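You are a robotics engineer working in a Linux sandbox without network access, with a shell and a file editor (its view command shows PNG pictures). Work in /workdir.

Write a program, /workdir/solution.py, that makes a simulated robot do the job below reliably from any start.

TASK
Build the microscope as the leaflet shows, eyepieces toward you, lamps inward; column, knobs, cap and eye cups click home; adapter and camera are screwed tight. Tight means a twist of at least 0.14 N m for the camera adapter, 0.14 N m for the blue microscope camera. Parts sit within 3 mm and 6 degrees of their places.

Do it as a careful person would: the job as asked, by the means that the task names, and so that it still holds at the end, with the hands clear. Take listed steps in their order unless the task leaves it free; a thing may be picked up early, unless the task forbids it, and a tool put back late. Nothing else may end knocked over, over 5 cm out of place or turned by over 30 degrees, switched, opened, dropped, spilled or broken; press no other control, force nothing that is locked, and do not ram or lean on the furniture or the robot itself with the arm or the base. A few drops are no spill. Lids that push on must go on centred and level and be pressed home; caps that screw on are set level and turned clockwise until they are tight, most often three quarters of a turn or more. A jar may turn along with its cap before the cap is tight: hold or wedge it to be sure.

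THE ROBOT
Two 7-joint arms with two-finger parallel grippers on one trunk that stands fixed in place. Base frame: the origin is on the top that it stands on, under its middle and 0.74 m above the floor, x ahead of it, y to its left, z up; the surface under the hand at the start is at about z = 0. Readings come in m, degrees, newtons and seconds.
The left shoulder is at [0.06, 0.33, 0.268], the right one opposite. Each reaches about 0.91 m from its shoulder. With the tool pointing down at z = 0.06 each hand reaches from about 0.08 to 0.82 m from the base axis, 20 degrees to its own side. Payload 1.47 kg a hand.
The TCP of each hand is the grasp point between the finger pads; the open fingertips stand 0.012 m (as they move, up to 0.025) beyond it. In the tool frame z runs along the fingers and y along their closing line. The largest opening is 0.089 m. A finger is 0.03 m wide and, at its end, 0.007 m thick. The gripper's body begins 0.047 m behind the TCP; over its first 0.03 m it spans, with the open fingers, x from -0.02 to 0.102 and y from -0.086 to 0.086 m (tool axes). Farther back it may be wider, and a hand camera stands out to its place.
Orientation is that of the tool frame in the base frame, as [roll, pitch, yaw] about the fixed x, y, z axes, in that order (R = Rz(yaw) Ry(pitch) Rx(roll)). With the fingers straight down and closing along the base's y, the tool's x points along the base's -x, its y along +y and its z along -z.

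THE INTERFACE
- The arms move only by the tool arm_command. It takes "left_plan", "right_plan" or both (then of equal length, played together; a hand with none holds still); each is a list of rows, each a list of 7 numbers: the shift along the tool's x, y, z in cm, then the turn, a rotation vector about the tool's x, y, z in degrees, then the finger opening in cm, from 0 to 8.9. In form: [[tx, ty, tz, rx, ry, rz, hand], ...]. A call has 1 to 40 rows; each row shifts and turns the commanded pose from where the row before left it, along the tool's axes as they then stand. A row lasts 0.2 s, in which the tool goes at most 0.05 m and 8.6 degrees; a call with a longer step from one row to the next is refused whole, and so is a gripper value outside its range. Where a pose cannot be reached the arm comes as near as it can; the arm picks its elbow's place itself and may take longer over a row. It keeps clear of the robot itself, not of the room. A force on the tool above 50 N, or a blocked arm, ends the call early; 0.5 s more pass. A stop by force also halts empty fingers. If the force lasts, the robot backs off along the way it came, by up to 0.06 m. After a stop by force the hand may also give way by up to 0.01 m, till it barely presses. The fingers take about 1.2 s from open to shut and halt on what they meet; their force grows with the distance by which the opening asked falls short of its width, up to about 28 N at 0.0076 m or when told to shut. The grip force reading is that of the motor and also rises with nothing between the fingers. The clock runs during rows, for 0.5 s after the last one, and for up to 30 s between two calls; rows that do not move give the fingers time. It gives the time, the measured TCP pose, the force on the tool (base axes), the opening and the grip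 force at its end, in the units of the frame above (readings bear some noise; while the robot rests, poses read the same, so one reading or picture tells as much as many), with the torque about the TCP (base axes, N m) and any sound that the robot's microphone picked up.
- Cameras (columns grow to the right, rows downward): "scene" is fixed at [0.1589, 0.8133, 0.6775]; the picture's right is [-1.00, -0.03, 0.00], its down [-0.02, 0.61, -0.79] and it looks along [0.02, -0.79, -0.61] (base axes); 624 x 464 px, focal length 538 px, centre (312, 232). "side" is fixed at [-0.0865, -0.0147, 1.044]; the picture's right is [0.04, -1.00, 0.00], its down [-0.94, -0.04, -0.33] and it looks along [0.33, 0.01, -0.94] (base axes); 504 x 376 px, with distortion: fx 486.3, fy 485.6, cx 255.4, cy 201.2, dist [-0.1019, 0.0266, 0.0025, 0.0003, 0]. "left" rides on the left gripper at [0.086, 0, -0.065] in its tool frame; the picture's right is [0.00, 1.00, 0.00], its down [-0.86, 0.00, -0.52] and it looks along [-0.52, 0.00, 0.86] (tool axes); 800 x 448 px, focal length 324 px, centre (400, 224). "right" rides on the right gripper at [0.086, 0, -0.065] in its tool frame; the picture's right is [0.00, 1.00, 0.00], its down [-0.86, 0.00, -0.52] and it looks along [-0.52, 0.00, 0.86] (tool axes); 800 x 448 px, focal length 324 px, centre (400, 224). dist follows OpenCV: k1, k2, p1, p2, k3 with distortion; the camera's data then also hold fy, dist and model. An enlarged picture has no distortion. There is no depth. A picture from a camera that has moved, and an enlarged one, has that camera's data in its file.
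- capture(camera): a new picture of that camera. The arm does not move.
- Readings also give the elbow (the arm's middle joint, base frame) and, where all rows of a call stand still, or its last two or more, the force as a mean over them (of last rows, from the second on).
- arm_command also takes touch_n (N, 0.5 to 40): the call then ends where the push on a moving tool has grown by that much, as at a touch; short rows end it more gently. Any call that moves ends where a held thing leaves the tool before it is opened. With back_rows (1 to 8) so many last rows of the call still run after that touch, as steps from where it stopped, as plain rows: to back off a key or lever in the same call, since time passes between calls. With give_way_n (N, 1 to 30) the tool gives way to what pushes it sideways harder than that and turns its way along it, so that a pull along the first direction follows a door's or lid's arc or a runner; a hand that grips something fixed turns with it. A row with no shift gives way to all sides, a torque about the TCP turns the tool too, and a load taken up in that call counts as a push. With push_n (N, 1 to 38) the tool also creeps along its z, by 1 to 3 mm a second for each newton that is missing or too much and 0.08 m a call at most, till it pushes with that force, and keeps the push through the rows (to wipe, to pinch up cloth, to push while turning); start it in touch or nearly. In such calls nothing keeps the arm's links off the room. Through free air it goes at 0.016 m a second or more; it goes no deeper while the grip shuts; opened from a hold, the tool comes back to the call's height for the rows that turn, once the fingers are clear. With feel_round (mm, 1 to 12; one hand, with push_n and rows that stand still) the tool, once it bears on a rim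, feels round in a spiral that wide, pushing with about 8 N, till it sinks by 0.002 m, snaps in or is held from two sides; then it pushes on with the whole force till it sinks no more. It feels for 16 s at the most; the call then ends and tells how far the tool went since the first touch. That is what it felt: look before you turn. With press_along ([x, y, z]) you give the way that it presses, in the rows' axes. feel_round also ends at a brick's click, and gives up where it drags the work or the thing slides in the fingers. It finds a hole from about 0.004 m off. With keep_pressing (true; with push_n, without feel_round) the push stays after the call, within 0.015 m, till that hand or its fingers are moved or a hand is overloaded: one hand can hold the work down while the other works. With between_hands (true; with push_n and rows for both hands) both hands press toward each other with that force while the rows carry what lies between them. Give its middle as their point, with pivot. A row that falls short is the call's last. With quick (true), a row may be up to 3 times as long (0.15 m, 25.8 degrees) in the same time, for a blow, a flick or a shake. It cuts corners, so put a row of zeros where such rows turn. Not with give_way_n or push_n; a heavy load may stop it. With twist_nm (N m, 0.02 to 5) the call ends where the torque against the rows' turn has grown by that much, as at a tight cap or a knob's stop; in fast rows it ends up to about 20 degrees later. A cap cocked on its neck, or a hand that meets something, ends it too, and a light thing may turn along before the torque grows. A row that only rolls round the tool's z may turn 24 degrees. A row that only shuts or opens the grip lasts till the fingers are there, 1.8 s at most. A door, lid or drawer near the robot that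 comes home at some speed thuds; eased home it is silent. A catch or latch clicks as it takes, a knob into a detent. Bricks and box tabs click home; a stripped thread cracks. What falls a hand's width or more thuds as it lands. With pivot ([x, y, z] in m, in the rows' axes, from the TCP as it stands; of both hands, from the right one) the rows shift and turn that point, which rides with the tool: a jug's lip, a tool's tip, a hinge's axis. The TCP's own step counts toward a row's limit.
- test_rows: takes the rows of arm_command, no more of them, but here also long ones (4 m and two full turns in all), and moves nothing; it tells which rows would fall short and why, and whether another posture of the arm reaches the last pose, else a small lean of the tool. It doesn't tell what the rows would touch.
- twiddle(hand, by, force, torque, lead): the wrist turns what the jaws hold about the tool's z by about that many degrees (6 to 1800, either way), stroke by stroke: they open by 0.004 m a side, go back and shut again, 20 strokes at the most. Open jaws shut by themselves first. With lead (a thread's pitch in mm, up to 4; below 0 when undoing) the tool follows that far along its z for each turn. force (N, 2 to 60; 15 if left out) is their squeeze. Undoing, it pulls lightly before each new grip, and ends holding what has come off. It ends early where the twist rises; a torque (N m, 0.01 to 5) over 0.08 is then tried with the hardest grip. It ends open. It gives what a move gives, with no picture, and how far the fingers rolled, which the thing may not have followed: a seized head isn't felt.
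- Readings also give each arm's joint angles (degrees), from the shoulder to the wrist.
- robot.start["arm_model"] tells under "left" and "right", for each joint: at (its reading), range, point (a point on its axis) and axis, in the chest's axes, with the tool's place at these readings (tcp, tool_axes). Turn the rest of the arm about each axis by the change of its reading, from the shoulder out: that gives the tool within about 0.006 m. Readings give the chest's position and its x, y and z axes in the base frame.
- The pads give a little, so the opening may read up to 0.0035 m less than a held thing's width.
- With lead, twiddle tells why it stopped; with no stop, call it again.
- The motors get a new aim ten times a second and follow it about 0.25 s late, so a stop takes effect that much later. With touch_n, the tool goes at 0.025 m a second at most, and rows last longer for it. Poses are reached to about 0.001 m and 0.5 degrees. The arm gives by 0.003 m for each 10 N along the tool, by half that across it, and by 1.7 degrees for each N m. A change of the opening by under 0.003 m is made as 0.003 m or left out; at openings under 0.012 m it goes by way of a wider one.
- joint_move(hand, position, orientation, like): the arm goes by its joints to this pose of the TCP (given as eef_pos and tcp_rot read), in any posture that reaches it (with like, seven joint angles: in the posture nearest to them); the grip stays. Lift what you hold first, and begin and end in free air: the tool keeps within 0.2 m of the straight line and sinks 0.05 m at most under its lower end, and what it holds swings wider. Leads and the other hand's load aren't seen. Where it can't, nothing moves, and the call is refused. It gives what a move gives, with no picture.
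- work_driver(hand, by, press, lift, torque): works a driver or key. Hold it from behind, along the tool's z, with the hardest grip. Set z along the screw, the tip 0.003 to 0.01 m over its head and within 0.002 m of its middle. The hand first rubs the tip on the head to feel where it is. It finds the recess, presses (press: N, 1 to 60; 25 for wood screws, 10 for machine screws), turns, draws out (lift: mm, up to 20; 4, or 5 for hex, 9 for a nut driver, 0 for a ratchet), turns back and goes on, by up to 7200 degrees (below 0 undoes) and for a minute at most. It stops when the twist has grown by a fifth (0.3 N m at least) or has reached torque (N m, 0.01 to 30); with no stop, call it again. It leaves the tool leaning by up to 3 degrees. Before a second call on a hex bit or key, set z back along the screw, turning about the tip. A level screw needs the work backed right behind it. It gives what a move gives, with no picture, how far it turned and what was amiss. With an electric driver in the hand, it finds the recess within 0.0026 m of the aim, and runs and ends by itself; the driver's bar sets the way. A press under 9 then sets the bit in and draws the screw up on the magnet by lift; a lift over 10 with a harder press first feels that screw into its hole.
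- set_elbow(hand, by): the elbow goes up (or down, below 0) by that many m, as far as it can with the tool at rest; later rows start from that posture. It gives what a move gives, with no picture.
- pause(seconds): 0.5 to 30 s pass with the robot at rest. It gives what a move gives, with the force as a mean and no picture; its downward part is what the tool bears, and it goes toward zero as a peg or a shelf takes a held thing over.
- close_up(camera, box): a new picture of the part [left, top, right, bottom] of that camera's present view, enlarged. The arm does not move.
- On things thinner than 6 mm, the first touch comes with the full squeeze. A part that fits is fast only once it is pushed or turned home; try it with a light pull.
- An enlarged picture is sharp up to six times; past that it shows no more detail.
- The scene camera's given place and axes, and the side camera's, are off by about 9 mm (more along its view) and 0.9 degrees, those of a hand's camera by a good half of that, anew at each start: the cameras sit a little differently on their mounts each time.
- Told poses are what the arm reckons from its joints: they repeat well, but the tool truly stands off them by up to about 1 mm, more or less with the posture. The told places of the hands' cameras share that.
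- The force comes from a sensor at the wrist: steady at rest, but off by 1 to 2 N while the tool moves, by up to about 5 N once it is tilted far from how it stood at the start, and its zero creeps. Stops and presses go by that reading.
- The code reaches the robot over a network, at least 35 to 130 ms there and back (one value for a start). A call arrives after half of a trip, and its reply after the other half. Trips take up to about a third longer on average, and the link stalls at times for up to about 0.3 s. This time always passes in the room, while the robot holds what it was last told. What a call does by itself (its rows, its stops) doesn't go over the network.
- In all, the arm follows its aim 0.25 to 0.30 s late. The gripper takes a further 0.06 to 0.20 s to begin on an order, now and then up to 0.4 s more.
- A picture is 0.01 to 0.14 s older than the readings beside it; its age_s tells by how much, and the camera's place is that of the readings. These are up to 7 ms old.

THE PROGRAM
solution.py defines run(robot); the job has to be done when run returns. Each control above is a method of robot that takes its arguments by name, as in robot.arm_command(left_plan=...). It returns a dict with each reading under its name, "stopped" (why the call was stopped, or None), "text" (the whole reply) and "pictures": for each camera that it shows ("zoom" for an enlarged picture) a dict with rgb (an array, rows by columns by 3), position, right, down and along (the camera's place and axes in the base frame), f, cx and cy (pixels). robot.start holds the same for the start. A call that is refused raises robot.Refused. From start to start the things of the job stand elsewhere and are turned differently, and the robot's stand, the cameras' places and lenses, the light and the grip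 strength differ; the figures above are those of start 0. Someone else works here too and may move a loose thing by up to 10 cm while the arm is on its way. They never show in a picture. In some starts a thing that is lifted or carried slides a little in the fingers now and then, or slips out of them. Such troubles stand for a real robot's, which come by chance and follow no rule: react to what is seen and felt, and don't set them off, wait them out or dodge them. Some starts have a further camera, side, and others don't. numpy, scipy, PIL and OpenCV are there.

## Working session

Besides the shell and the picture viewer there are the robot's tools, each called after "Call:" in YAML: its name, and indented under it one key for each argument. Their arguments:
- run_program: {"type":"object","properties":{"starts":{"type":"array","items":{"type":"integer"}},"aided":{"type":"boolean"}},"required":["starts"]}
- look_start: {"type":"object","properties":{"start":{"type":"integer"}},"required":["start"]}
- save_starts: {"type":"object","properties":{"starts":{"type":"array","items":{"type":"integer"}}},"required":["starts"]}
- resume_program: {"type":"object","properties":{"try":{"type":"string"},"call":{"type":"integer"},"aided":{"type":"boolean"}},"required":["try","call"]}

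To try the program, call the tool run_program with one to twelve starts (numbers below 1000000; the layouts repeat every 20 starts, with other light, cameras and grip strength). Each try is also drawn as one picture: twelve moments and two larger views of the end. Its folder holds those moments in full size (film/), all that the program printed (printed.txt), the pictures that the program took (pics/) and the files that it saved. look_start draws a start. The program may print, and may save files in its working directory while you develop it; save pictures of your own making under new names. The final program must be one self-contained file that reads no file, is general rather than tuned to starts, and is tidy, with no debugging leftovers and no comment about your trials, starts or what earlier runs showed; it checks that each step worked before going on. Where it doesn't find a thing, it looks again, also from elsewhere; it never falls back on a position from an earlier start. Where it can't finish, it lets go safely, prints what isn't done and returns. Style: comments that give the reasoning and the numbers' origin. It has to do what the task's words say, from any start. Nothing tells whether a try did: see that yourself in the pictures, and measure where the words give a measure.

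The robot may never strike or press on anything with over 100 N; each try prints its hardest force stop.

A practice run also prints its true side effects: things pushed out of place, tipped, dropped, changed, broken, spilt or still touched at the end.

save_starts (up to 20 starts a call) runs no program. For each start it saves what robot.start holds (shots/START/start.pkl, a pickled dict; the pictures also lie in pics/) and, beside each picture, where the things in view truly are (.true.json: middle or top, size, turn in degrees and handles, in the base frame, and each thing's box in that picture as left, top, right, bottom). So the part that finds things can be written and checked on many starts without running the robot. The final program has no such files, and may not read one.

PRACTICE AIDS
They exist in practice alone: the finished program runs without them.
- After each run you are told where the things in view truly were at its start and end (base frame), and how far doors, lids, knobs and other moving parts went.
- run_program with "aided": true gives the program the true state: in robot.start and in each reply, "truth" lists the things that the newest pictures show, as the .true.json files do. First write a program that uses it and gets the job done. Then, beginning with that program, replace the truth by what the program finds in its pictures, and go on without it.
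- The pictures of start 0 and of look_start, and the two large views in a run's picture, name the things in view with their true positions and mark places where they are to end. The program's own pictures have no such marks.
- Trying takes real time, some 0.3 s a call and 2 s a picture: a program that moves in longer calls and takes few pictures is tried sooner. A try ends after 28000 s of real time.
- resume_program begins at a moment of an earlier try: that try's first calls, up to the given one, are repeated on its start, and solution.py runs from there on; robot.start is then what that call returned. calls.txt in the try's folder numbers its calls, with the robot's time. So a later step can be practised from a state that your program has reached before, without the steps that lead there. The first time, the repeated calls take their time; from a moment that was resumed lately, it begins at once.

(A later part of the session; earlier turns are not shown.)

```bash
cd /workdir; sed -n 40,305p runs/047_start19/log.txt | cut -c1-230
```

```text
44 FIND eye cup [array([ 277.6, -283.4,    4. ,   -0. ,   -0. ,    0. ]), array([ 205.1, -279. ,    4. ,   -0. ,    0. ,    0. ])] [(0.69, 0.58, 0), (0.68, 0.58, 0), (0.42, 0.5, 0), (0.5, 0.28, 0)]
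44 FIND focus knob [array([256. , -60.2,  21. ,  -0. ,  -0. , -90.2]), array([189.7, -78.1,  21. ,   0. ,  -0. ,  90. ])] [(0.79, 0.68, 0), (0.69, 0.63, 0), (0.66, 0.55, 0), (0.58, 0.49, 0)]
44 FIND stage clip [array([214.9, 390.3,   6. ,   0. ,   0. ,  -0.6]), array([214.9, 335.4,   6. ,   0. ,   0. ,  -1.5])] [(0.92, 0.89, 0), (0.9, 0.9, 0), (0.61, 0.91, 0), (0.58, 0.91, 0)]
44 ===== 0 stage plate real 164
44 CHOSE left lean 12/12 w 58 yaw -30 to -30 3.3s
45    l 1  t107 p [290.3  90.5 248.3] y60 F [0.1 0.3 0.1] M [-0.04, 0.01, 0.0] w71.6    
46    l swing  t110 p [203.4 260.1 100.5] y-30 F [-0.2  0.   0.2] M [0.0, -0.05, 0.0] w71.6 q [ 42 -50 -18 175 -15  67   9]  
47 SEE stage plate [47] True met [0.96] moved [-1.1 -0.5 -0.5  0.  -0.   0. ] at [208.4 256.4   3.5   0.   -0.    0.2]
48    l 18 {'touch_n': 6} t114 p [202.8 259.8  29.7] y-30 F [0.2 0.  0.4] M [-0.01, 0.0, 0.01] w71.6    
49 SEE stage plate [49] True met [0.97] moved [-0.2 -0.1  0.6  0.   0.   0. ] at [208.2 256.3   4.1   0.    0.    0.2]
49 SEE stage plate [47, 49] True met [0.87] moved [-0.  0. -0.  0.  0.  0.] at [208.2 256.4   4.1   0.    0.    0.2]
50    l 3  t116 p [203.  259.9  30.7] y-30 F [0.1 0.1 0.1] M [-0.01, -0.01, 0.0] w71.6    
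51    l 1  t118 p [203.1 259.9  30.8] y-30 F [0.3 0.1 0.3] M [-0.01, 0.0, 0.0] w57.2    
52    l 4 {'touch_n': 25} t120 p [202.7 260.   39.1] y-30 F [ 0.   0.1 -0.1] M [-0.02, -0.02, 0.0] w57.2    
53    l 4  t122 p [202.9 259.4  79.1] y-30 F [ 0.1  0.1 -0.3] M [-0.01, 0.0, 0.0] w57.2    
54    l swing  t124 p [255.1  94.8 143.8] y-30 F [0.  0.1 0. ] M [-0.02, -0.02, 0.0] w57.2 q [ 46 -16   2 147   4  61  16]  
55 SEE base [55] True met [0.93] moved [-0.4 -0.4 -0.2  0.  -0.  -0.1] at [259.8  90.1  23.8   0.   -0.   -0. ]
56    l 3  t126 p [253.9  91.5 139.9] y-30 F [-0.1  0.   0.1] M [-0.01, -0.04, 0.0] w57.2    
57    l 17 {'touch_n': 6} t130 p [254.8  93.8  73. ] y-30 F [0.  0.2 0. ] M [-0.04, -0.02, 0.01] w57.2    
58 SEE base [55, 58] True met [0.93] moved [-0.1 -0.1  0.1 -0.  -0.  -0. ] at [259.8  90.   23.9  -0.   -0.   -0. ]
58 HOLD 58 [0.99] moved [-0.3  0.  -0.   0.   0.8 -0. ]
59    l 5 {'touch_n': 5} t132 p [254.9  92.3  65.3] y-30 F [-0.2  0.   0. ] M [-0.01, -0.05, 0.01] w57.2    
59    in  off [ 0.2 -0.7 14.8]
64 CREEP [ 0.2 -0.7  0. ] -> [-0.6  0.  -0. ] -0.6 p [254.1  93.   55.9] F [ 0.1  0.1 -0.1]
65    l 14 {'touch_n': 8} t142 p [254.4  92.7  52.2] y-30 F [-0.3  0.1  1. ] M [0.0, -0.02, 0.01] w57.2    ['TOUCH']
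65    out off [-0.3 -0.3  1.7]
66    l 1  t143 p [254.4  92.7  52.1] y-30 F [0.1 0.  0.3] M [-0.01, -0.01, 0.01] w70.4    
67    l 5  t145 p [254.3  92.7 122.3] y-30 F [-0.1  0.2  0.1] M [-0.03, -0.04, 0.0] w70.4    
68 SEE base [68] True met [0.88] moved [ 0.2  0.1 -0.   0.  -0.  -0. ] at [260.   90.1  24.    0.   -0.   -0. ]
68 SEE stage plate [68] True met [0.98] moved [-0.3  0.5 -0.7  0.1 -0.1  0. ] at [259.2  90.2  23.3   0.1  -0.1  -0. ]
68 FIT None [-0.8  0.1 -0.7  0.1 -0.1  0. ] 
68 ===== 1 right clip real 239
68 CHOSE left lean 24/24 w 13 yaw 29 to -5 4.4s
69    l 1  t151 p [254.3  92.5 122.3] y-30 F [-0.1  0.1  0.1] M [-0.01, -0.03, 0.0] w27.2    
70    l swing  t154 p [223.5 394.6 235.6] y30 F [ 0.1 -0.2  0.3] M [0.04, -0.01, 0.0] w27.2 q [-24 -39   0 148   2  95   5]  
71    l 6  t156 p [222.4 395.4 116.6] y29 F [-0.1 -0.1  0.3] M [0.03, -0.05, 0.01] w27.2    
72 SEE stage clip [72] True met [0.99] moved [ 0.3 -0.6  0.  -0.  -0.   0.7] at [215.2 389.7   6.   -0.   -0.    0.1]
73    l 18 {'touch_n': 6} t160 p [223.5 394.9  45.5] y30 F [ 0.  -0.3  0.1] M [0.06, -0.02, 0.0] w27.2    
74 SEE stage clip [74] True met [0.94] moved [-1.3 -0.7 -0.3  0.2 -0.5  0. ] at [213.9 389.    5.7   0.2  -0.5   0.1]
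74 SEE stage clip [72, 74] True met [0.93] moved [ 1.9  1.   0.9 -0.   0.2  0.2] at [215.8 390.    6.6   0.2  -0.3   0.4]
75    l 3  t162 p [223.7 394.7  46.4] y30 F [ 0.1 -0.1  0.3] M [0.03, -0.02, 0.0] w27.2    
76    l 1  t164 p [223.8 394.7  46.3] y30 F [0.1 0.  0.3] M [0.02, -0.03, 0.01] w12.8    
77    l 6 {'touch_n': 25} t166 p [224.4 394.6  62.6] y30 F [-0.1  0.  -0.1] M [0.01, -0.03, 0.01] w12.8    
78    l 8  t168 p [223.2 394.9 222.6] y30 F [0.  0.  0.4] M [0.02, -0.02, 0.01] w0.0    ['heard: thud', 'stopped in row 7 (left hand): the held thing left the tool; the commanded pose is now the measured one']
78 PRINT The right clip: it slipped in the fingers.
79    l 3  t170 p [223.2 394.9 222.4] y30 F [ 0.1 -0.1  0.4] M [0.03, -0.02, 0.0] w0.0    
80    l 1  t172 p [223.1 394.9 222.3] y30 F [ 0.1 -0.1  0.4] M [0.03, -0.02, 0.0] w88.7    
81    l swing  t175 p [263.  284.5 279.5] y90 F [0.1 0.4 0.1] M [-0.06, 0.01, 0.0] w88.7 q [ 38 -42   3 145 -22  97 131]  
83    l swing  t177 p [229.7 354.7 339.5] y90 F [0.1 0.1 0.4] M [-0.03, 0.01, 0.01] w88.7 q [ 32 -56   1 143 -26 109 118]  
85    l swing  t179 p [263.9 410.  279.5] y90 F [0.1 0.3 0.3] M [-0.06, 0.01, 0.0] w88.7 q [ 11 -57   2 155 -29  89 104]  
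86 FIND stage clip [] [(0.51, 0.85, 0), (0.43, 0.84, 0), (0.38, 0.84, 0), (0.29, 0.83, 22)]
87    l swing  t190 p [339.6 359.7 279.4] y90 F [0.3 0.2 0.3] M [-0.05, 0.04, 0.01] w88.7 q [ 20 -36  -1 143 -30  85 115]  
89    l swing  t192 p [269.6 270.  278.9] y90 F [0.4 0.3 0.3] M [-0.07, 0.05, 0.03] w88.7 q [ 39 -38   3 143 -22  96 132]  
91    l swing  t193 p [340.2 180.1 279.7] y90 F [0.2 0.3 0.1] M [-0.06, 0.04, 0.01] w88.7 q [ 45 -15   0 125 -21  93 138]  
93    l swing  t196 p [270.1  80.6 279.7] y90 F [0.  0.1 0.1] M [-0.02, 0.0, 0.0] w88.7 q [ 59  -7   2 116 -14  98 152]  
95    l swing  t201 p [300.7 619.8 349.8] y50 F [0.3 0.1 0.1] M [-0.01, 0.04, 0.0] w88.7 q [-49 -20  -1 117   0  83   0]  
96    r 6  t203 p [ 430.8 -360.1  520.8] y0 F [0.  0.1 0. ] M [0.0, 0.01, 0.01] w88.7    
97    r swing  t207 p [330.5  40.4 280.4] y-90 F [-0.6 -0.5  0.3] M [0.09, -0.07, 0.07] w88.7 q [ 60  20   3  83 -15 105 152]  
99    r swing  t209 p [270.5 -50.4 280.2] y-90 F [-0.7 -0.7  0.3] M [0.1, -0.08, 0.07] w88.7 q [ 59  -2   4 111 -14  99 154]  ['LIKE [ 63.  -2.   0. 111. -14.  99. 154.]']
101    r swing  t211 p [ 340.4 -139.1  280.2] y-90 F [-0.6 -0.5  0.2] M [0.09, -0.08, 0.07] w88.7 q [ 52  -9  -2 119 -20  95 142]  
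103    r swing  t214 p [ 271.  -230.5  280. ] y-90 F [-0.7 -0.6  0.3] M [0.09, -0.09, 0.08] w88.7 q [ -5 -45  40 140  -1  91 112]  
104 FIND stage clip [array([ 446.2, -138.3,    0.3,   -7.2,   36.6,  -92.8])] [(0.66, 0.91, 0), (0.62, 0.91, 0), (0.6, 0.91, 33), (0.56, 0.91, 0)]
105    r swing  t246 p [ 400.9 -168.7  280.7] y-90 F [-0.8 -1.   0.2] M [0.12, -0.09, 0.08] w88.7 q [ 38  -5   2 115 -23  91 134]  
107    r swing  t248 p [401.  -99.  280.7] y-90 F [-0.6 -0.4  0.4] M [0.09, -0.08, 0.08] w88.7 q [ 41   5   6 104 -21  95 140]  ['LIKE [ 47.   5.   0. 104. -21.  95. 139.]']
109    r swing  t250 p [400.7 -29.2 280.1] y-90 F [-0.7 -0.6  0.2] M [0.1, -0.08, 0.08] w88.7 q [ 51  15   1  90 -19 100 143]  
110 FIND stage clip [array([ 434.5, -160.5,   28.7, -107.7,   21. , -118.7])] [(0.57, 0.91, 84), (0.55, 0.91, 83), (0.53, 0.91, 8), (0.52, 0.91, 84)]
110 CHOSE left lean 24/24 w 13 yaw -1 to -35 0.2s
111    r swing  t268 p [ 430.5 -359.9  520. ] y0 F [0.2 0.1 0. ] M [-0.01, 0.03, 0.0] w88.7 q [ -2  -9  -2  76   0 112  -4]  
112    r 7  t271 p [ 430.3 -359.8  399.7] y0 F [0.1 0.1 0.2] M [0.0, 0.01, 0.01] w88.7    
113    l 1  t272 p [300.5 620.  349.3] y50 F [0.1 0.1 0.2] M [-0.03, 0.0, 0.01] w26.8    
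114    l swing  t275 p [224.3 335.2 195.5] y-2 F [ 0.5 -0.1  0.4] M [0.02, 0.03, 0.01] w26.8 q [  0 -40   0 155  -1  89  -2]  
115    l 5  t276 p [225.  334.8 116.1] y-1 F [0.2 0.2 0.2] M [-0.04, 0.0, 0.03] w26.8    
116 SEE stage clip [116] True met [0.96] moved [ 0.4 -0.6  0.1 -0.3  0.   1.3] at [215.3 334.8   6.1  -0.3   0.   -0.2]
117    l 16 {'touch_n': 6} t280 p [224.2 334.9  46.1] y-1 F [ 0.3 -0.3  0.7] M [0.03, -0.02, 0.0] w26.8    
118 SEE stage clip [118] True met [1.0] moved [-1.3  0.3 -0.2  0.1 -0.7  0.1] at [214.  335.1   5.9  -0.1  -0.7  -0.1]
118 SEE stage clip [116, 118] True met [0.96] moved [ 2.1 -0.1  0.7 -0.1 -0.2  0.3] at [216.2 335.    6.6  -0.2  -0.9   0.1]
119    l 3  t282 p [225.1 334.9  47.3] y-0 F [0.2 0.1 0.4] M [-0.01, -0.01, 0.02] w26.8    
120    l 1  t283 p [225.1 334.9  47.2] y-0 F [0.3 0.  0.3] M [0.0, 0.02, 0.01] w12.8    
121    l 6 {'touch_n': 25} t285 p [225.5 335.   63.1] y-0 F [ 0.1  0.  -0.2] M [0.0, 0.0, 0.01] w12.8    
122    l 4  t287 p [225.5 334.6 102.7] y-0 F [0.3 0.  0.1] M [-0.01, 0.01, 0.01] w12.8    
123    l swing  t290 p [306.4  52.4 164. ] y-35 F [ 0.5 -0.1  0.2] M [-0.01, 0.04, 0.02] w12.8 q [ 40   4   6 121   4  78  10]  ['LIKE [ 46.   5.   0. 121.   4.  78.   9.]']
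124 SEE base [124] True met [0.9] moved [-0.  -0.   0.1  0.  -0.   0. ] at [259.9  90.1  24.1   0.   -0.   -0. ]
125    l 3  t292 p [305.7  49.3 160.1] y-35 F [0.3 0.1 0.3] M [-0.04, 0.01, 0.03] w12.8    
126    l 17 {'touch_n': 6} t296 p [305.1  50.8  91.9] y-35 F [ 0.2 -0.1  0.4] M [-0.02, -0.01, 0.01] w12.8    
127 SEE base [124, 127] True met [0.9] moved [-0. -0.  0. -0. -0.  0.] at [259.9  90.   24.1   0.   -0.   -0. ]
127 HOLD 127 [0.85] moved [-0.3  0.   0.   0.  -0.1 -0. ]
128    l 5 {'touch_n': 5} t299 p [305.6  50.   85.8] y-35 F [ 0.5 -0.2  0.4] M [-0.01, 0.02, 0.02] w12.8    
128    in  off [-0.1 -0.5 20.4]
133 CREEP [-0.3 -0.4 -0. ] -> [-0.  -0.3 -0. ] -0.3 p [305.9  50.1  76.2] F [0.2 0.  0.3]
134    l 19 {'touch_n': 8} t310 p [306.3  49.8  66. ] y-35 F [0.3 0.4 1. ] M [-0.03, 0.03, 0.04] w12.8    ['TOUCH']
134    out off [ 0.6 -0.3  0.6]
135    l 1  t311 p [306.3  49.8  65.9] y-35 F [0.4 0.  0.4] M [-0.01, 0.02, 0.03] w24.8    
136    l 5  t313 p [306.2  50.1 135.8] y-35 F [0.5 0.1 0.2] M [-0.03, 0.06, 0.03] w24.8    
137 SEE base [137] True met [0.93] moved [ 0.1  0.1  0.1  0.  -0.  -0. ] at [260.   90.1  24.1   0.   -0.   -0. ]
137 SEE stage clip [137] True met [0.66, 0.63, 0.78, 0.59, 0.64, 0.95] moved [-0.3 -0.1  0.4  0.1 -0.5 11.7] at [297.9  55.5  25.4  -0.1  -0.5 -23.2]
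137 FIT is turned by 12 degrees [ 0.3 -0.5  0.3  0.  -0.5 11.9] 
138    l 4  t315 p [285.4   3.3 158.4] y-35 F [0.3 0.  0.5] M [-0.03, 0.01, 0.02] w24.8    
139 SEE base [137, 139] True met [0.92] moved [-0.1 -0.  -0.1  0.  -0.  -0. ] at [260.   90.1  24.    0.1  -0.   -0.1]
139 SEE stage clip [137, 139] True met [0.9] moved [ 0.  -0.  -0.  -0.2 -0.3  0. ] at [298.   55.4  25.3  -0.3  -0.7 -23.1]
139 FIT is turned by 12 degrees [ 0.4 -0.5  0.4 -0.2 -0.8 12. ] 
139 PRINT The right clip: it is turned by 12 degrees.
139 CHOSE left lean 15/16 w 13 yaw -83 to -95 0.9s
140    l 1  t318 p [285.4   3.6 159.4] y-35 F [0.4 0.2 0.4] M [-0.05, 0.02, 0.03] w27.5    
141    l swing  t320 p [297.7  50.1 134.5] y-83 F [0.4 0.  0.2] M [-0.01, 0.05, 0.03] w27.5 q [ 47  -2   7 134  -9  61 -24]  ['LIKE [ 54.  -2.   0. 134.  -9.  62. -24.]']
142 SEE stage clip [142] True met [0.96] moved [ 0.2 -0.1  0.1  0.4  0.3  0.4] at [298.2  55.3  25.5  -0.   -0.3 -22.7]
143    l 16 {'touch_n': 6} t324 p [298.4  49.4  64. ] y-83 F [0.1 0.  0.4] M [-0.02, 0.01, 0.01] w27.5    
144 SEE stage clip [144] True met [0.99] moved [ 0.3  0.2  0.  -0.4 -0.4 -0.6] at [298.5  55.6  25.5  -0.3  -0.8 -23.3]
144 SEE stage clip [142, 144] True met [0.93] moved [-0.  -0.7  0.6  0.2  0.1  0.5] at [298.5  54.9  26.1  -0.2  -0.7 -22.8]
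145    l 3  t325 p [299.4  48.2  65.5] y-82 F [ 0.2 -0.1  0.3] M [-0.01, 0.02, 0.02] w27.5    
146    l 1  t327 p [299.3  48.2  65.5] y-82 F [-0.1  0.2  0.2] M [-0.01, 0.04, 0.02] w12.8    
147    l 6 {'touch_n': 25} t329 p [299.3  48.3  81.2] y-82 F [ 0.3  0.  -0.2] M [0.01, 0.04, 0.01] w12.8    
148    l 4  t331 p [298.9  48.1 121.6] y-82 F [0.1 0.1 0.1] M [-0.04, 0.01, 0.0] w12.8    
149    l swing  t332 p [297.3  49.2 162.5] y-95 F [ 0.4  0.2 -0.1] M [-0.04, 0.05, 0.02] w12.8 q [ 52  -5   3 133 -11  65 -34]  
150 SEE base [150] True met [0.87] moved [ 0.7  0.1  0.3  0.   0.  -0. ] at [260.7  90.3  24.3   0.    0.   -0.1]
151    l 3  t334 p [298.   48.8 159.3] y-96 F [ 0.2  0.2 -0.1] M [-0.05, 0.03, 0.01] w12.8    
152    l 17 {'touch_n': 6} t338 p [298.6  49.3  91.3] y-95 F [0.2 0.3 0. ] M [-0.05, 0.03, 0.01] w12.8    
153 SEE base [150, 153] True met [0.86] moved [-0.1  0.2 -0.3 -0.   0.   0.1] at [260.5  90.4  24.1   0.    0.1  -0. ]
153 HOLD 153 [0.71, 0.94] moved [-3.   0.1  2.6 -0.2  0.4  0. ]
154    l 5 {'touch_n': 5} t340 p [297.1  46.1  86. ] y-95 F [0.3 0.2 0.1] M [-0.04, 0.05, 0.02] w12.8    
154    in  off [-0.7 -0.3 19.9]
159 CREEP [-0.6  0.2  0. ] -> [-0.1 -0.3  0. ] -0.2 p [297.6  45.6  76.9] F [0.2 0.  0.2]
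160    l 19 {'touch_n': 8} t350 p [297.7  45.6  73.8] y-95 F [0.  0.6 0.9] M [-0.03, 0.08, 0.02] w12.8    ['TOUCH']
161    l 5  t351 p [298.1  45.2  82.7] y-95 F [0.1 0.3 0. ] M [-0.05, 0.02, 0.0] w12.8    
162 HOLD 162 [0.98] moved [-0.  -0.  -0.  -0.   0.1  0. ]
163    l 3  t353 p [296.9  45.8  84.8] y-95 F [ 0.1  0.1 -0.2] M [-0.02, 0.02, 0.0] w12.8    
168 CREEP [-0.8 -0.1  0. ] -> [-0.3  0.8  0. ] -0.7 p [297.4  46.7  76.4] F [ 0.3  0.  -0.1]
169    l 19 {'touch_n': 8} t362 p [297.5  46.7  72.9] y-95 F [-0.1  0.3  0.7] M [0.01, 0.04, 0.02] w12.8    ['TOUCH']
170    l 4  t364 p [297.5  45.9  76.9] y-95 F [0.4 0.1 0. ] M [-0.02, 0.06, 0.02] w12.8    
172 CREEP [ 0.9 -0.8 -0. ] -> [-0.  -0.5 -0. ] 0.0 p [296.6  46.2  76.6] F [ 0.1  0.1 -0.3]
173    l 19 {'touch_n': 8} t369 p [297.   47.   72.5] y-95 F [0.2 0.6 0.5] M [0.02, 0.03, 0.0] w12.8    ['TOUCH']
174    l 4  t370 p [296.2  46.2  76.6] y-95 F [0.4 0.1 0. ] M [-0.02, 0.07, 0.01] w12.8    
176 CREEP [-2.6  1.   0. ] -> [-0.8 -0.2  0. ] -0.2 p [298.   45.   76.4] F [ 0.4 -0.1  0. ]
177    l 19 {'touch_n': 8} t376 p [298.7  44.6  74.6] y-95 F [0.2 0.4 0.7] M [-0.04, 0.09, 0.02] w12.8    ['TOUCH']
178    l 4  t377 p [298.9  45.5  78.8] y-95 F [0.3 0.  0. ] M [-0.01, 0.05, 0.01] w12.8    
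180 CREEP [ 2.4  0.1 -0. ] -> [ 0.4 -1.  -0. ] -0.4 p [296.9  44.4  76.2] F [ 0.2  0.3 -0.1]
181    l 19 {'touch_n': 8} t382 p [296.9  44.4  74.4] y-95 F [0.3 0.6 0.7] M [-0.04, 0.07, 0.02] w12.8    ['TOUCH']
182    l 4  t384 p [296.9  44.9  78.6] y-95 F [0.3 0.  0. ] M [-0.01, 0.06, 0.01] w12.8    
184 CREEP [-2.  -1.6  0. ] -> [-1.  -0.6  0. ] -0.3 p [297.9  45.9  76.3] F [0.2 0.2 0. ]
185    l 19 {'touch_n': 8} t389 p [298.   46.   73.7] y-95 F [0.  0.5 0.6] M [0.02, 0.09, 0.03] w12.8    ['TOUCH']
186    l 4  t390 p [298.3  45.7  77.8] y-95 F [0.3 0.1 0.1] M [-0.02, 0.05, 0.01] w12.8    
188 CREEP [ 0.7  1.  -0. ] -> [-0.9  0.1  0. ] -0.3 p [296.7  44.8  76.3] F [ 0.4 -0.2  0.2]
189    l 19 {'touch_n': 8} t395 p [297.2  44.6  74.5] y-95 F [0.  0.1 0.9] M [-0.02, 0.04, 0.01] w12.8    ['TOUCH']
190    l 4  t396 p [297.5  44.5  78.8] y-95 F [0.4 0.2 0. ] M [-0.04, 0.08, 0.02] w12.8    
192 CREEP [-0.3 -2.7 -0. ] -> [-0.3 -0.4  0. ] -0.5 p [297.5  46.8  76.1] F [0.  0.2 0.1]
193    l 19 {'touch_n': 8} t403 p [297.6  47.5  65.5] y-95 F [0.1 0.8 0.7] M [0.0, 0.08, 0.02] w12.8    ['TOUCH']
< truncated lines 146-159 >
...q [  19    6    6  120   -3   65 -154]  ['LIKE [  25.    6.    0.  120.   -2.   65. -154.]']
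200    r 4  t429 p [ 457.1 -158.1  118.2] y180 F [0.  0.1 0.3] M [0.01, 0.02, 0.0] w21.2    
201 SEE stage clip [201] True met [0.34, 0.32, 0.31, 0.24, 0.0, 0.28, 0.36, 0.32, 0.29, 0.32, 0.29, 0.32, 0.31, 0.36, 0.29, 0.54, 0.31, 0.58, 0.31, 0.78] moved [ -3.    6.1   3.2  50.3  17.7 -17.9] at [ 431.5 -154.3   32.   -91.8 
202    r 24 {'touch_n': 6} t432 p [ 455.3 -161.4  103.2] y178 F [ 1.   1.2 -0.5] M [-0.07, 0.17, 0.11] w21.2    ['the right forearm leant on something, up to 389 N', 'HP of base, trunk or arm so far: 368 N', 'stopped in row 9 (rig
203 SEE stage clip [203] False met [0.31, 0.41, 0.15, 0.24, 0.36, 0.13, 0.07, 0.41, 0.11, 0.41, 0.07, 0.26, 0.04, 0.4, 0.0, 0.36, 0.0, 0.28, 0.0, 0.39] moved [ 0.  0. -0.  0.  0.  0.] at [ 431.5 -154.3   32.   -91.8   82.7  -78.2]
203 PRINT The left clip: it isn't where it was seen.
204    r 9  t436 p [ 457.5 -158.3  118.5] y179 F [0.1 0.1 0.2] M [-0.01, 0.01, 0.0] w21.2    ['the right forearm leant on something, up to 34 N', 'HP of base, trunk or arm so far: 368 N']
205    r 1  t438 p [ 457.4 -158.4  118.3] y179 F [0.  0.1 0.2] M [-0.01, 0.01, 0.01] w88.4    ['HP of base, trunk or arm so far: 368 N']
206    r swing  t442 p [ 429.7 -171.8  280.8] y44 F [-0.5 -0.3  0.3] M [0.07, -0.05, 0.04] w88.4 q [ -6  -3  38 110 -15  88 -12]  ['HP of base, trunk or arm so far: 368 N', 'LIKE [ 11.  -2.  22. 110. -16.  89. -11.]']
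207    r swing  t446 p [ 401.1 -184.3  279.8] y-90 F [-0.6 -0.7  0.6] M [0.13, -0.08, 0.06] w88.4 q [ 34  -7   4 118 -23  90 133]  ['HP of base, trunk or arm so far: 368 N', 'LIKE [ 39.  -7.   0. 117. -24.  90. 133.]']
209    r swing  t447 p [ 391.7 -114.1  280.4] y-90 F [-0.8 -0.7  0.6] M [0.15, -0.1, 0.09] w88.4 q [ 38   1   9 108 -21  94 139]  ['HP of base, trunk or arm so far: 368 N', 'LIKE [ 46.   1.   0. 108. -21.  94. 139.]']
211    r swing  t449 p [401.2 -44.1 279.7] y-90 F [-0.6 -0.5  0.4] M [0.12, -0.08, 0.08] w88.4 q [ 51  13   0  93 -19  99 142]  ['HP of base, trunk or arm so far: 368 N']
212 FIND stage clip [array([ 458. , -134.4,   -7.6,   32.6,   19.1,  -86.4])] [(0.66, 0.91, 0), (0.61, 0.91, 34), (0.61, 0.91, 0), (0.6, 0.91, 82)]
212 CHOSE right lean 24/24 w 0 yaw -60 to -60 0.2s
213    r 1  t461 p [401.  -44.6 279.8] y-90 F [-0.7 -0.7  0.5] M [0.15, -0.09, 0.08] w0.0    ['HP of base, trunk or arm so far: 368 N']
214    r swing  t463 p [ 460.3 -118.6  114.7] y-60 F [-0.8 -0.5  0.5] M [0.1, -0.08, 0.07] w0.0 q [ 41   9  -3 128 -31  51 118]  ['HP of base, trunk or arm so far: 368 N']
215 SEE stage clip [215] True met [0.54, 0.67, 0.42, 0.52, 0.41, 0.48, 0.48, 0.48, 0.6, 0.49, 0.5, 0.44, 0.53, 0.43, 0.53, 0.44, 0.68, 0.38, 0.65, 0.67] moved [ 6.4  0.4 -0.1 -0.5 -4.9 -2.3] at [ 464.4 -134.    -7.7   36.3   14.3 
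216    r 15 {'touch_n': 6} t468 p [ 460.9 -116.9   54.8] y-64 F [-1.7  0.   1.3] M [0.16, -0.07, 0.09] w0.0    ['HP of base, trunk or arm so far: 368 N']
217    r 17 {'touch_n': 3} t469 p [ 461.2 -117.2   54.4] y-64 F [-1.  -0.6  0.7] M [0.13, -0.11, 0.08] w0.0    ['HP of base, trunk or arm so far: 368 N', 'TOUCH']
218    r 7 {'push_n': 5.0} t471 p [ 453.9 -103.9   41.9] y-64 F [-0.8 -0.7  0.6] M [0.14, -0.08, 0.09] w0.0 q [ 40  18  -1 129 -42  42 136]  ['HP of base, trunk or arm so far: 368 N']
219    r 5  t473 p [ 453.8 -103.9  124.7] y-64 F [-1.  -0.5  0.6] M [0.12, -0.11, 0.09] w0.0    ['HP of base, trunk or arm so far: 368 N']
219 CHOSE right lean 24/24 w 0 yaw 120 to 120 0.1s
220    r 1  t474 p [ 453.8 -104.   124.6] y-64 F [-1.  -0.5  0.6] M [0.12, -0.12, 0.08] w0.0    ['HP of base, trunk or arm so far: 368 N']
221    r swing  t481 p [ 457.7 -105.2  194.3] y120 F [-0.7 -0.6  0.5] M [0.13, -0.08, 0.07] w0.0 q [ 32   2   8 121 -27  63 -66]  ['HP of base, trunk or arm so far: 368 N', 'LIKE [ 40.   3.   0. 121. -27.  63. -66.]']
222    r 5  t482 p [ 456.7 -104.2  114.1] y120 F [-0.8 -0.6  0.5] M [0.13, -0.09, 0.07] w0.0    ['HP of base, trunk or arm so far: 368 N']
223 SEE stage clip [223] False met [0.25, 0.42, 0.13, 0.25, 0.25, 0.24, 0.16, 0.1, 0.14, 0.11, 0.13, 0.11, 0.2, 0.12, 0.19, 0.13, 0.17, 0.12, 0.17, 0.33] moved [ 0.  0.  0. -0.  0.  0.] at [ 456.9 -121.    -7.7   36.3   14.3  -86.
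223 PRINT The left clip: it isn't where it was seen.
224    r 3  t485 p [ 456.7 -104.2  114.2] y120 F [-0.9 -0.6  0.6] M [0.13, -0.1, 0.08] w0.0    ['HP of base, trunk or arm so far: 368 N']
225    r 1  t487 p [ 456.7 -104.2  114.2] y120 F [-0.8 -0.6  0.6] M [0.13, -0.09, 0.08] w88.7    ['HP of base, trunk or arm so far: 368 N']
226    r 4  t489 p [ 456.1 -104.6  154.5] y120 F [-0.8 -0.5  0.5] M [0.12, -0.09, 0.08] w88.7    ['HP of base, trunk or arm so far: 368 N']
227    r swing  t494 p [ 400.5 -151.1  280.4] y-90 F [-0.8 -0.7  0.6] M [0.15, -0.09, 0.08] w88.7 q [ 33  -3   9 113 -22  92 135]  ['HP of base, trunk or arm so far: 368 N', 'LIKE [ 42.  -3.   0. 113. -23.  92. 136.]']
229    r swing  t496 p [401.4 -82.1 280.6] y-90 F [-0.7 -0.7  0.7] M [0.15, -0.08, 0.07] w88.7 q [ 47   7   1 101 -20  96 140]  ['HP of base, trunk or arm so far: 368 N']
231    r swing  t498 p [400.5 -12.  280. ] y-90 F [-0.9 -0.7  0.5] M [0.14, -0.08, 0.08] w88.7 q [ 50  18   4  86 -19 102 144]  ['HP of base, trunk or arm so far: 368 N']
232 FIND stage clip [array([ 459.7, -212. ,    5. ,  -44.4,   46.1,   68.9])] [(0.67, 0.91, 0), (0.67, 0.91, 0), (0.63, 0.91, 0), (0.6, 0.91, 0)]
232 CHOSE right lean 0/0 w 0 yaw 180 to 180 0.3s
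233    r 1  t511 p [400.4 -12.1 280.2] y-90 F [-0.7 -0.7  0.7] M [0.16, -0.09, 0.07] w0.0    ['HP of base, trunk or arm so far: 368 N']
234    r swing  t519 p [ 456.8 -217.8  129.3] y180 F [-0.2  0.1  0.5] M [0.0, 0.0, 0.0] w0.0 q [  15   -3    1  138    0   45 -164]  ['HP of base, trunk or arm so far: 368 N']
235 SEE stage clip [235] False met [0.44, 0.33, 0.32, 0.51, 0.42, 0.44, 0.3, 0.35, 0.28, 0.34, 0.39, 0.3, 0.38, 0.32, 0.49, 0.32, 0.22, 0.37, 0.19, 0.43] moved [-0.  0.  0. -0.  0.  0.] at [ 459.7 -212.     5.   -44.4   46.1   68.
235 PRINT The left clip: it isn't where it was seen.
236    r 3  t522 p [ 456.8 -217.9  129.3] y180 F [-0.2  0.   0.3] M [0.0, 0.0, 0.0] w0.0    ['HP of base, trunk or arm so far: 368 N']
237    r 1  t524 p [ 456.8 -217.9  129.2] y180 F [-0.1  0.1  0.4] M [0.01, 0.02, 0.01] w88.4    ['HP of base, trunk or arm so far: 368 N']
238    r 7  t527 p [ 456.8 -218.3  248.8] y180 F [-0.1  0.1  0.4] M [-0.01, 0.0, 0.0] w88.4    ['HP of base, trunk or arm so far: 368 N']
239    r swing  t531 p [378.9 -79.  279.9] y46 F [-0.1  0.   0.4] M [0.02, -0.01, 0.02] w88.4 q [ 40  -2   0 109  -4  88  -5]  ['HP of base, trunk or arm so far: 368 N', 'LIKE [ 50.  -2. -10. 109.  -4.  88.  -4.]']
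240    r swing  t535 p [301.   60.6 279.8] y-90 F [-0.7 -0.6  0.5] M [0.13, -0.07, 0.07] w88.4 q [ 78  22 -16  81  -9 106 152]  ['HP of base, trunk or arm so far: 368 N', 'LIKE [ 81.  22. -20.  82.  -8. 105. 151.]']
242    r swing  t540 p [ 365.4 -150.1  520.4] y-46 F [0.  0.  0.4] M [0.03, 0.02, 0.0] w88.4 q [ 43   3 -10  61  -4 130  76]  ['HP of base, trunk or arm so far: 368 N']
243    r swing  t543 p [ 430.4 -359.9  520.1] y0 F [-0.2  0.4  0. ] M [-0.04, -0.01, 0.0] w88.4 q [ -3  -8  -2  76   0 112  -4]  ['HP of base, trunk or arm so far: 368 N']
244    r 7  t545 p [ 430.7 -360.2  400.6] y0 F [0.  0.2 0.2] M [-0.02, 0.02, 0.01] w88.4    ['HP of base, trunk or arm so far: 368 N']
245    l 1  t546 p [300.9 619.8 350.1] y50 F [0.5 0.  0.2] M [0.01, 0.09, 0.01] w88.7    ['HP of base, trunk or arm so far: 368 N']
246    l swing  t551 p [230.1  49.9 279.1] y90 F [0.3 0.2 0.2] M [-0.06, 0.05, 0.02] w88.7 q [ 41  -6  26 114 -10 100 156]  ['HP of base, trunk or arm so far: 368 N', 'LIKE [ 47.  -6.  20. 114. -10. 100. 157.]']
248    l swing  t552 p [300.6 120.3 278.9] y90 F [0.3 0.3 0.1] M [-0.06, 0.05, 0.02] w88.7 q [ 52 -11   2 120 -17  96 147]  ['HP of base, trunk or arm so far: 368 N']
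249 SEE base [241, 247, 249] True met [0.79, 0.46, 0.4, 0.43, 0.5, 0.79] moved [-0.3 -0.  -0.1  0.  -0.   0.1] at [260.   90.2  23.9   0.   -0.    0. ]
250    l swing  t558 p [300.  619.8 350. ] y50 F [ 0.3 -0.1  0.3] M [0.02, 0.05, 0.01] w88.7 q [-49 -20  -1 117   0  83   0]  ['HP of base, trunk or arm so far: 368 N']
251    r swing  t561 p [ 516.1 -301.8  441. ] y-46 F [-0.3  0.   0.4] M [0.04, -0.04, 0.03] w88.4 q [ 11   7   0  73 -14 108  55]  ['HP of base, trunk or arm so far: 368 N']
252    r swing  t563 p [ 400.6 -242.5  280. ] y-90 F [-0.8 -0.4  0.5] M [0.12, -0.08, 0.1] w88.4 q [ 30 -14   2 124 -26  87 127]  ['HP of base, trunk or arm so far: 368 N']
254    r swing  t564 p [ 400.2 -171.6  279.6] y-90 F [-0.9 -0.6  0.7] M [0.15, -0.1, 0.09] w88.4 q [ 33  -5   7 116 -23  91 134]  ['HP of base, trunk or arm so far: 368 N', 'LIKE [ 40.  -5.   0. 116. -23.  91. 134.]']
256    r swing  t567 p [ 400.3 -102.6  279.9] y-90 F [-0.8 -0.5  0.6] M [0.13, -0.09, 0.09] w88.4 q [ 36   4  11 105 -21  95 140]  ['HP of base, trunk or arm so far: 368 N', 'LIKE [ 47.   4.   0. 105. -21.  95. 139.]']
257 FIND stage clip [array([ 459.3, -275.2,    5.7,  -30.1,  -30.5,  -91.2])] [(0.62, 0.91, 0), (0.61, 0.91, 0), (0.6, 0.91, 21), (0.57, 0.91, 38)]
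257 CHOSE right lean 24/24 w 0 yaw -60 to -60 0.3s
258    r 1  t580 p [ 400.4 -102.5  279.9] y-90 F [-0.8 -0.5  0.7] M [0.14, -0.09, 0.09] w0.0    ['HP of base, trunk or arm so far: 368 N']
259    r swing  t583 p [ 462.3 -268.   126.5] y-60 F [-0.8 -0.3  0.7] M [0.1, -0.09, 0.06] w0.0 q [ 21  -5  -3 143 -36  43 106]  ['HP of base, trunk or arm so far: 368 N']
260 SEE stage clip [260] False met [0.35, 0.42, 0.4, 0.36, 0.24, 0.36, 0.35, 0.36, 0.39, 0.35, 0.41, 0.29, 0.34, 0.36, 0.35, 0.36, 0.34, 0.35, 0.38, 0.44] moved [ 0.  0.  0.  0. -0.  0.] at [ 459.3 -275.2    5.7  -30.1  -30.5  -91
260 PRINT The left clip: it isn't where it was seen.
261    r 3  t585 p [ 462.3 -268.1  126.4] y-60 F [-0.8 -0.3  0.7] M [0.11, -0.09, 0.07] w0.0    ['HP of base, trunk or arm so far: 368 N']
262    r 1  t587 p [ 462.3 -268.1  126.3] y-60 F [-0.8 -0.2  0.8] M [0.1, -0.08, 0.07] w88.7    ['HP of base, trunk or arm so far: 368 N']
263    r 4  t588 p [ 461.7 -268.   166.7] y-60 F [-0.7 -0.3  0.8] M [0.1, -0.06, 0.07] w88.7    ['HP of base, trunk or arm so far: 368 N']
264    r swing  t590 p [ 400.4 -259.4  280.4] y-90 F [-0.9 -0.5  0.8] M [0.13, -0.1, 0.09] w88.7 q [  7 -17  20 127 -22  84 121]  ['HP of base, trunk or arm so far: 368 N']
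266    r swing  t592 p [ 400.4 -235.2  280.1] y-90 F [-0.7 -0.4  0.6] M [0.12, -0.08, 0.08] w88.7 q [ 31 -13   1 124 -25  87 128]  ['HP of base, trunk or arm so far: 368 N']
268    r swing  t594 p [ 400.8 -166.1  280.4] y-90 F [-0.7 -0.4  0.7] M [0.12, -0.08, 0.07] w88.7 q [ 34  -5   6 115 -23  91 134]  ['HP of base, trunk or arm so far: 368 N', 'LIKE [ 41.  -4.   0. 115. -23.  91. 135.]']
269 FIND stage clip [array([ 460.2, -263.8,    1.6,  -38.1,   36.5,   73.9])] [(0.69, 0.91, 0), (0.68, 0.91, 0), (0.62, 0.91, 0), (0.59, 0.91, 22)]
269 CHOSE right lean 0/0 w 0 yaw 90 to 90 0.2s
270    r 1  t607 p [ 400.7 -166.2  280.1] y-90 F [-0.8 -0.4  0.6] M [0.11, -0.09, 0.09] w0.0    ['HP of base, trunk or arm so far: 368 N']
271    r swing  t611 p [ 429.2 -221.1  280.9] y3 F [-0.5  0.   0.6] M [0.04, -0.06, 0.04] w0.0 q [ 22 -10   1 118 -11  82  22]  ['HP of base, trunk or arm so far: 368 N']
272    r swing  t614 p [ 457.  -276.5  123.8] y90 F [-0.1  0.3  0.4] M [-0.02, 0.0, 0.01] w0.0 q [ 15  -4  -7 140  -1  44 -81]  ['HP of base, trunk or arm so far: 368 N', 'LIKE [  8.  -4.   0. 140.   0.  44. -82.]']
273 SEE stage clip [273] False met [0.47, 0.35, 0.35, 0.26, 0.43, 0.44, 0.26, 0.51, 0.24, 0.53, 0.26, 0.56, 0.23, 0.51, 0.27, 0.58, 0.27, 0.28, 0.28, 0.52] moved [ 0.  0.  0. -0. -0.  0.] at [ 460.2 -263.8    1.6  -38.1   36.5   7
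273 PRINT The left clip: it isn't where it was seen.
274    r 3  t616 p [ 457.  -276.3  123.9] y90 F [-0.2  0.4  0.4] M [-0.03, -0.02, 0.01] w0.0    ['HP of base, trunk or arm so far: 368 N']
275    r 1  t618 p [ 457.  -276.3  123.8] y90 F [0.  0.3 0.4] M [-0.02, 0.01, 0.01] w88.7    ['HP of base, trunk or arm so far: 368 N']
276    r swing  t623 p [ 400.6 -260.6  280.1] y-90 F [-0.6 -0.3  0.7] M [0.12, -0.06, 0.07] w88.7 q [  5 -17  22 127 -22  84 121]  ['HP of base, trunk or arm so far: 368 N']
278    r swing  t625 p [ 400.6 -223.9  280.4] y-90 F [-0.8 -0.5  0.6] M [0.13, -0.08, 0.09] w88.7 q [ 32 -12   2 122 -25  88 129]  ['HP of base, trunk or arm so far: 368 N']
280    r swing  t627 p [ 400.8 -155.1  280.1] y-90 F [-0.8 -0.4  0.7] M [0.12, -0.09, 0.09] w88.7 q [ 35  -3   7 113 -22  92 135]  ['HP of base, trunk or arm so far: 368 N', 'LIKE [ 42.  -3.   0. 113. -23.  92. 136.]']
281 FIND stage clip [array([ 462. , -238.7,   33. ,    7.1,  -99.7,   -7.5])] [(0.65, 0.9, 0), (0.64, 0.91, 0), (0.63, 0.91, 0), (0.57, 0.91, 4)]
281 CHOSE right lean 8/8 w 13 yaw 177 to 42 2.6s
281 CHOSE right lean 26/75 w 13 yaw 86 to 35 1.4s
281 CHOSE right lean 41/60 w 13 yaw 128 to 125 2.2s
281 CHOSE left lean 41/60 w 13 yaw -142 to -145 5.7s
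281 CHOSE right lean 13/13 w 13 yaw 179 to -136 0.4s
282    r 1  t660 p [ 400.8 -154.1  280.2] y-90 F [-0.8 -0.4  0.8] M [0.14, -0.08, 0.09] w20.9    ['HP of base, trunk or arm so far: 368 N']
283    r swing  t662 p [ 425.4 -198.6  281.2] y-128 F [-0.2  0.1  0.4] M [0.0, -0.02, 0.01] w20.9 q [  6 -13  14 120   0  78 147]  ['HP of base, trunk or arm so far: 368 N']
284    r swing  t664 p [ 448.  -242.9  121.7] y179 F [-0.2  0.2  0.2] M [0.0, -0.02, 0.0] w20.9 q [ -8 -11  19 151  22  30 174]  ['HP of base, trunk or arm so far: 368 N']
285 SEE stage clip [285] False met [0.34, 0.36, 0.26, 0.26, 0.27, 0.38, 0.41, 0.34, 0.21, 0.37, 0.23, 0.21, 0.29, 0.23, 0.27, 0.23, 0.27, 0.2, 0.25, 0.47] moved [0. 0. 0. 0. 0. 0.] at [ 462.  -238.7   33.     7.1  -99.7   -7.5]
285 PRINT The left clip: it isn't where it was seen.
286    r 3  t666 p [ 448.3 -242.4  122. ] y179 F [-0.3  0.2  0.4] M [-0.02, -0.03, -0.01] w20.9    ['HP of base, trunk or arm so far: 368 N']
287    r 1  t668 p [ 448.3 -242.4  121. ] y179 F [0.  0.3 0.4] M [-0.02, 0.0, 0.01] w88.4    ['HP of base, trunk or arm so far: 368 N']
287 PRINT The left clip: no free way for the right hand.
287 PRINT The left clip: no free way for the right hand.
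287 PRINT The left clip: no free way for the right hand.
287 PRINT The left clip: no free way for the right hand.
287 PRINT The left clip: no free way for the right hand.
287 PRINT The left clip: no free way for the right hand.
287 Traceback (most recent call last):
  File "solution.py", line 2447, in run
    D.step=seat.name; save(J,i); log('=====',i,seat.name,'real %.0f'%(time.time()-t0)); J.do(seat)
                                                                                        ~~~~^^^^^^
  File "solution.py", line 2296, in do
    raise Failure(f"the {seat.name} couldn't be fitted in {TRIES} tries")
<run_path>.Failure: the left clip couldn't be fitted in 12 tries

287 PRINT FAILED left clip Failure("the left clip couldn't be fitted in 12 tries")
```

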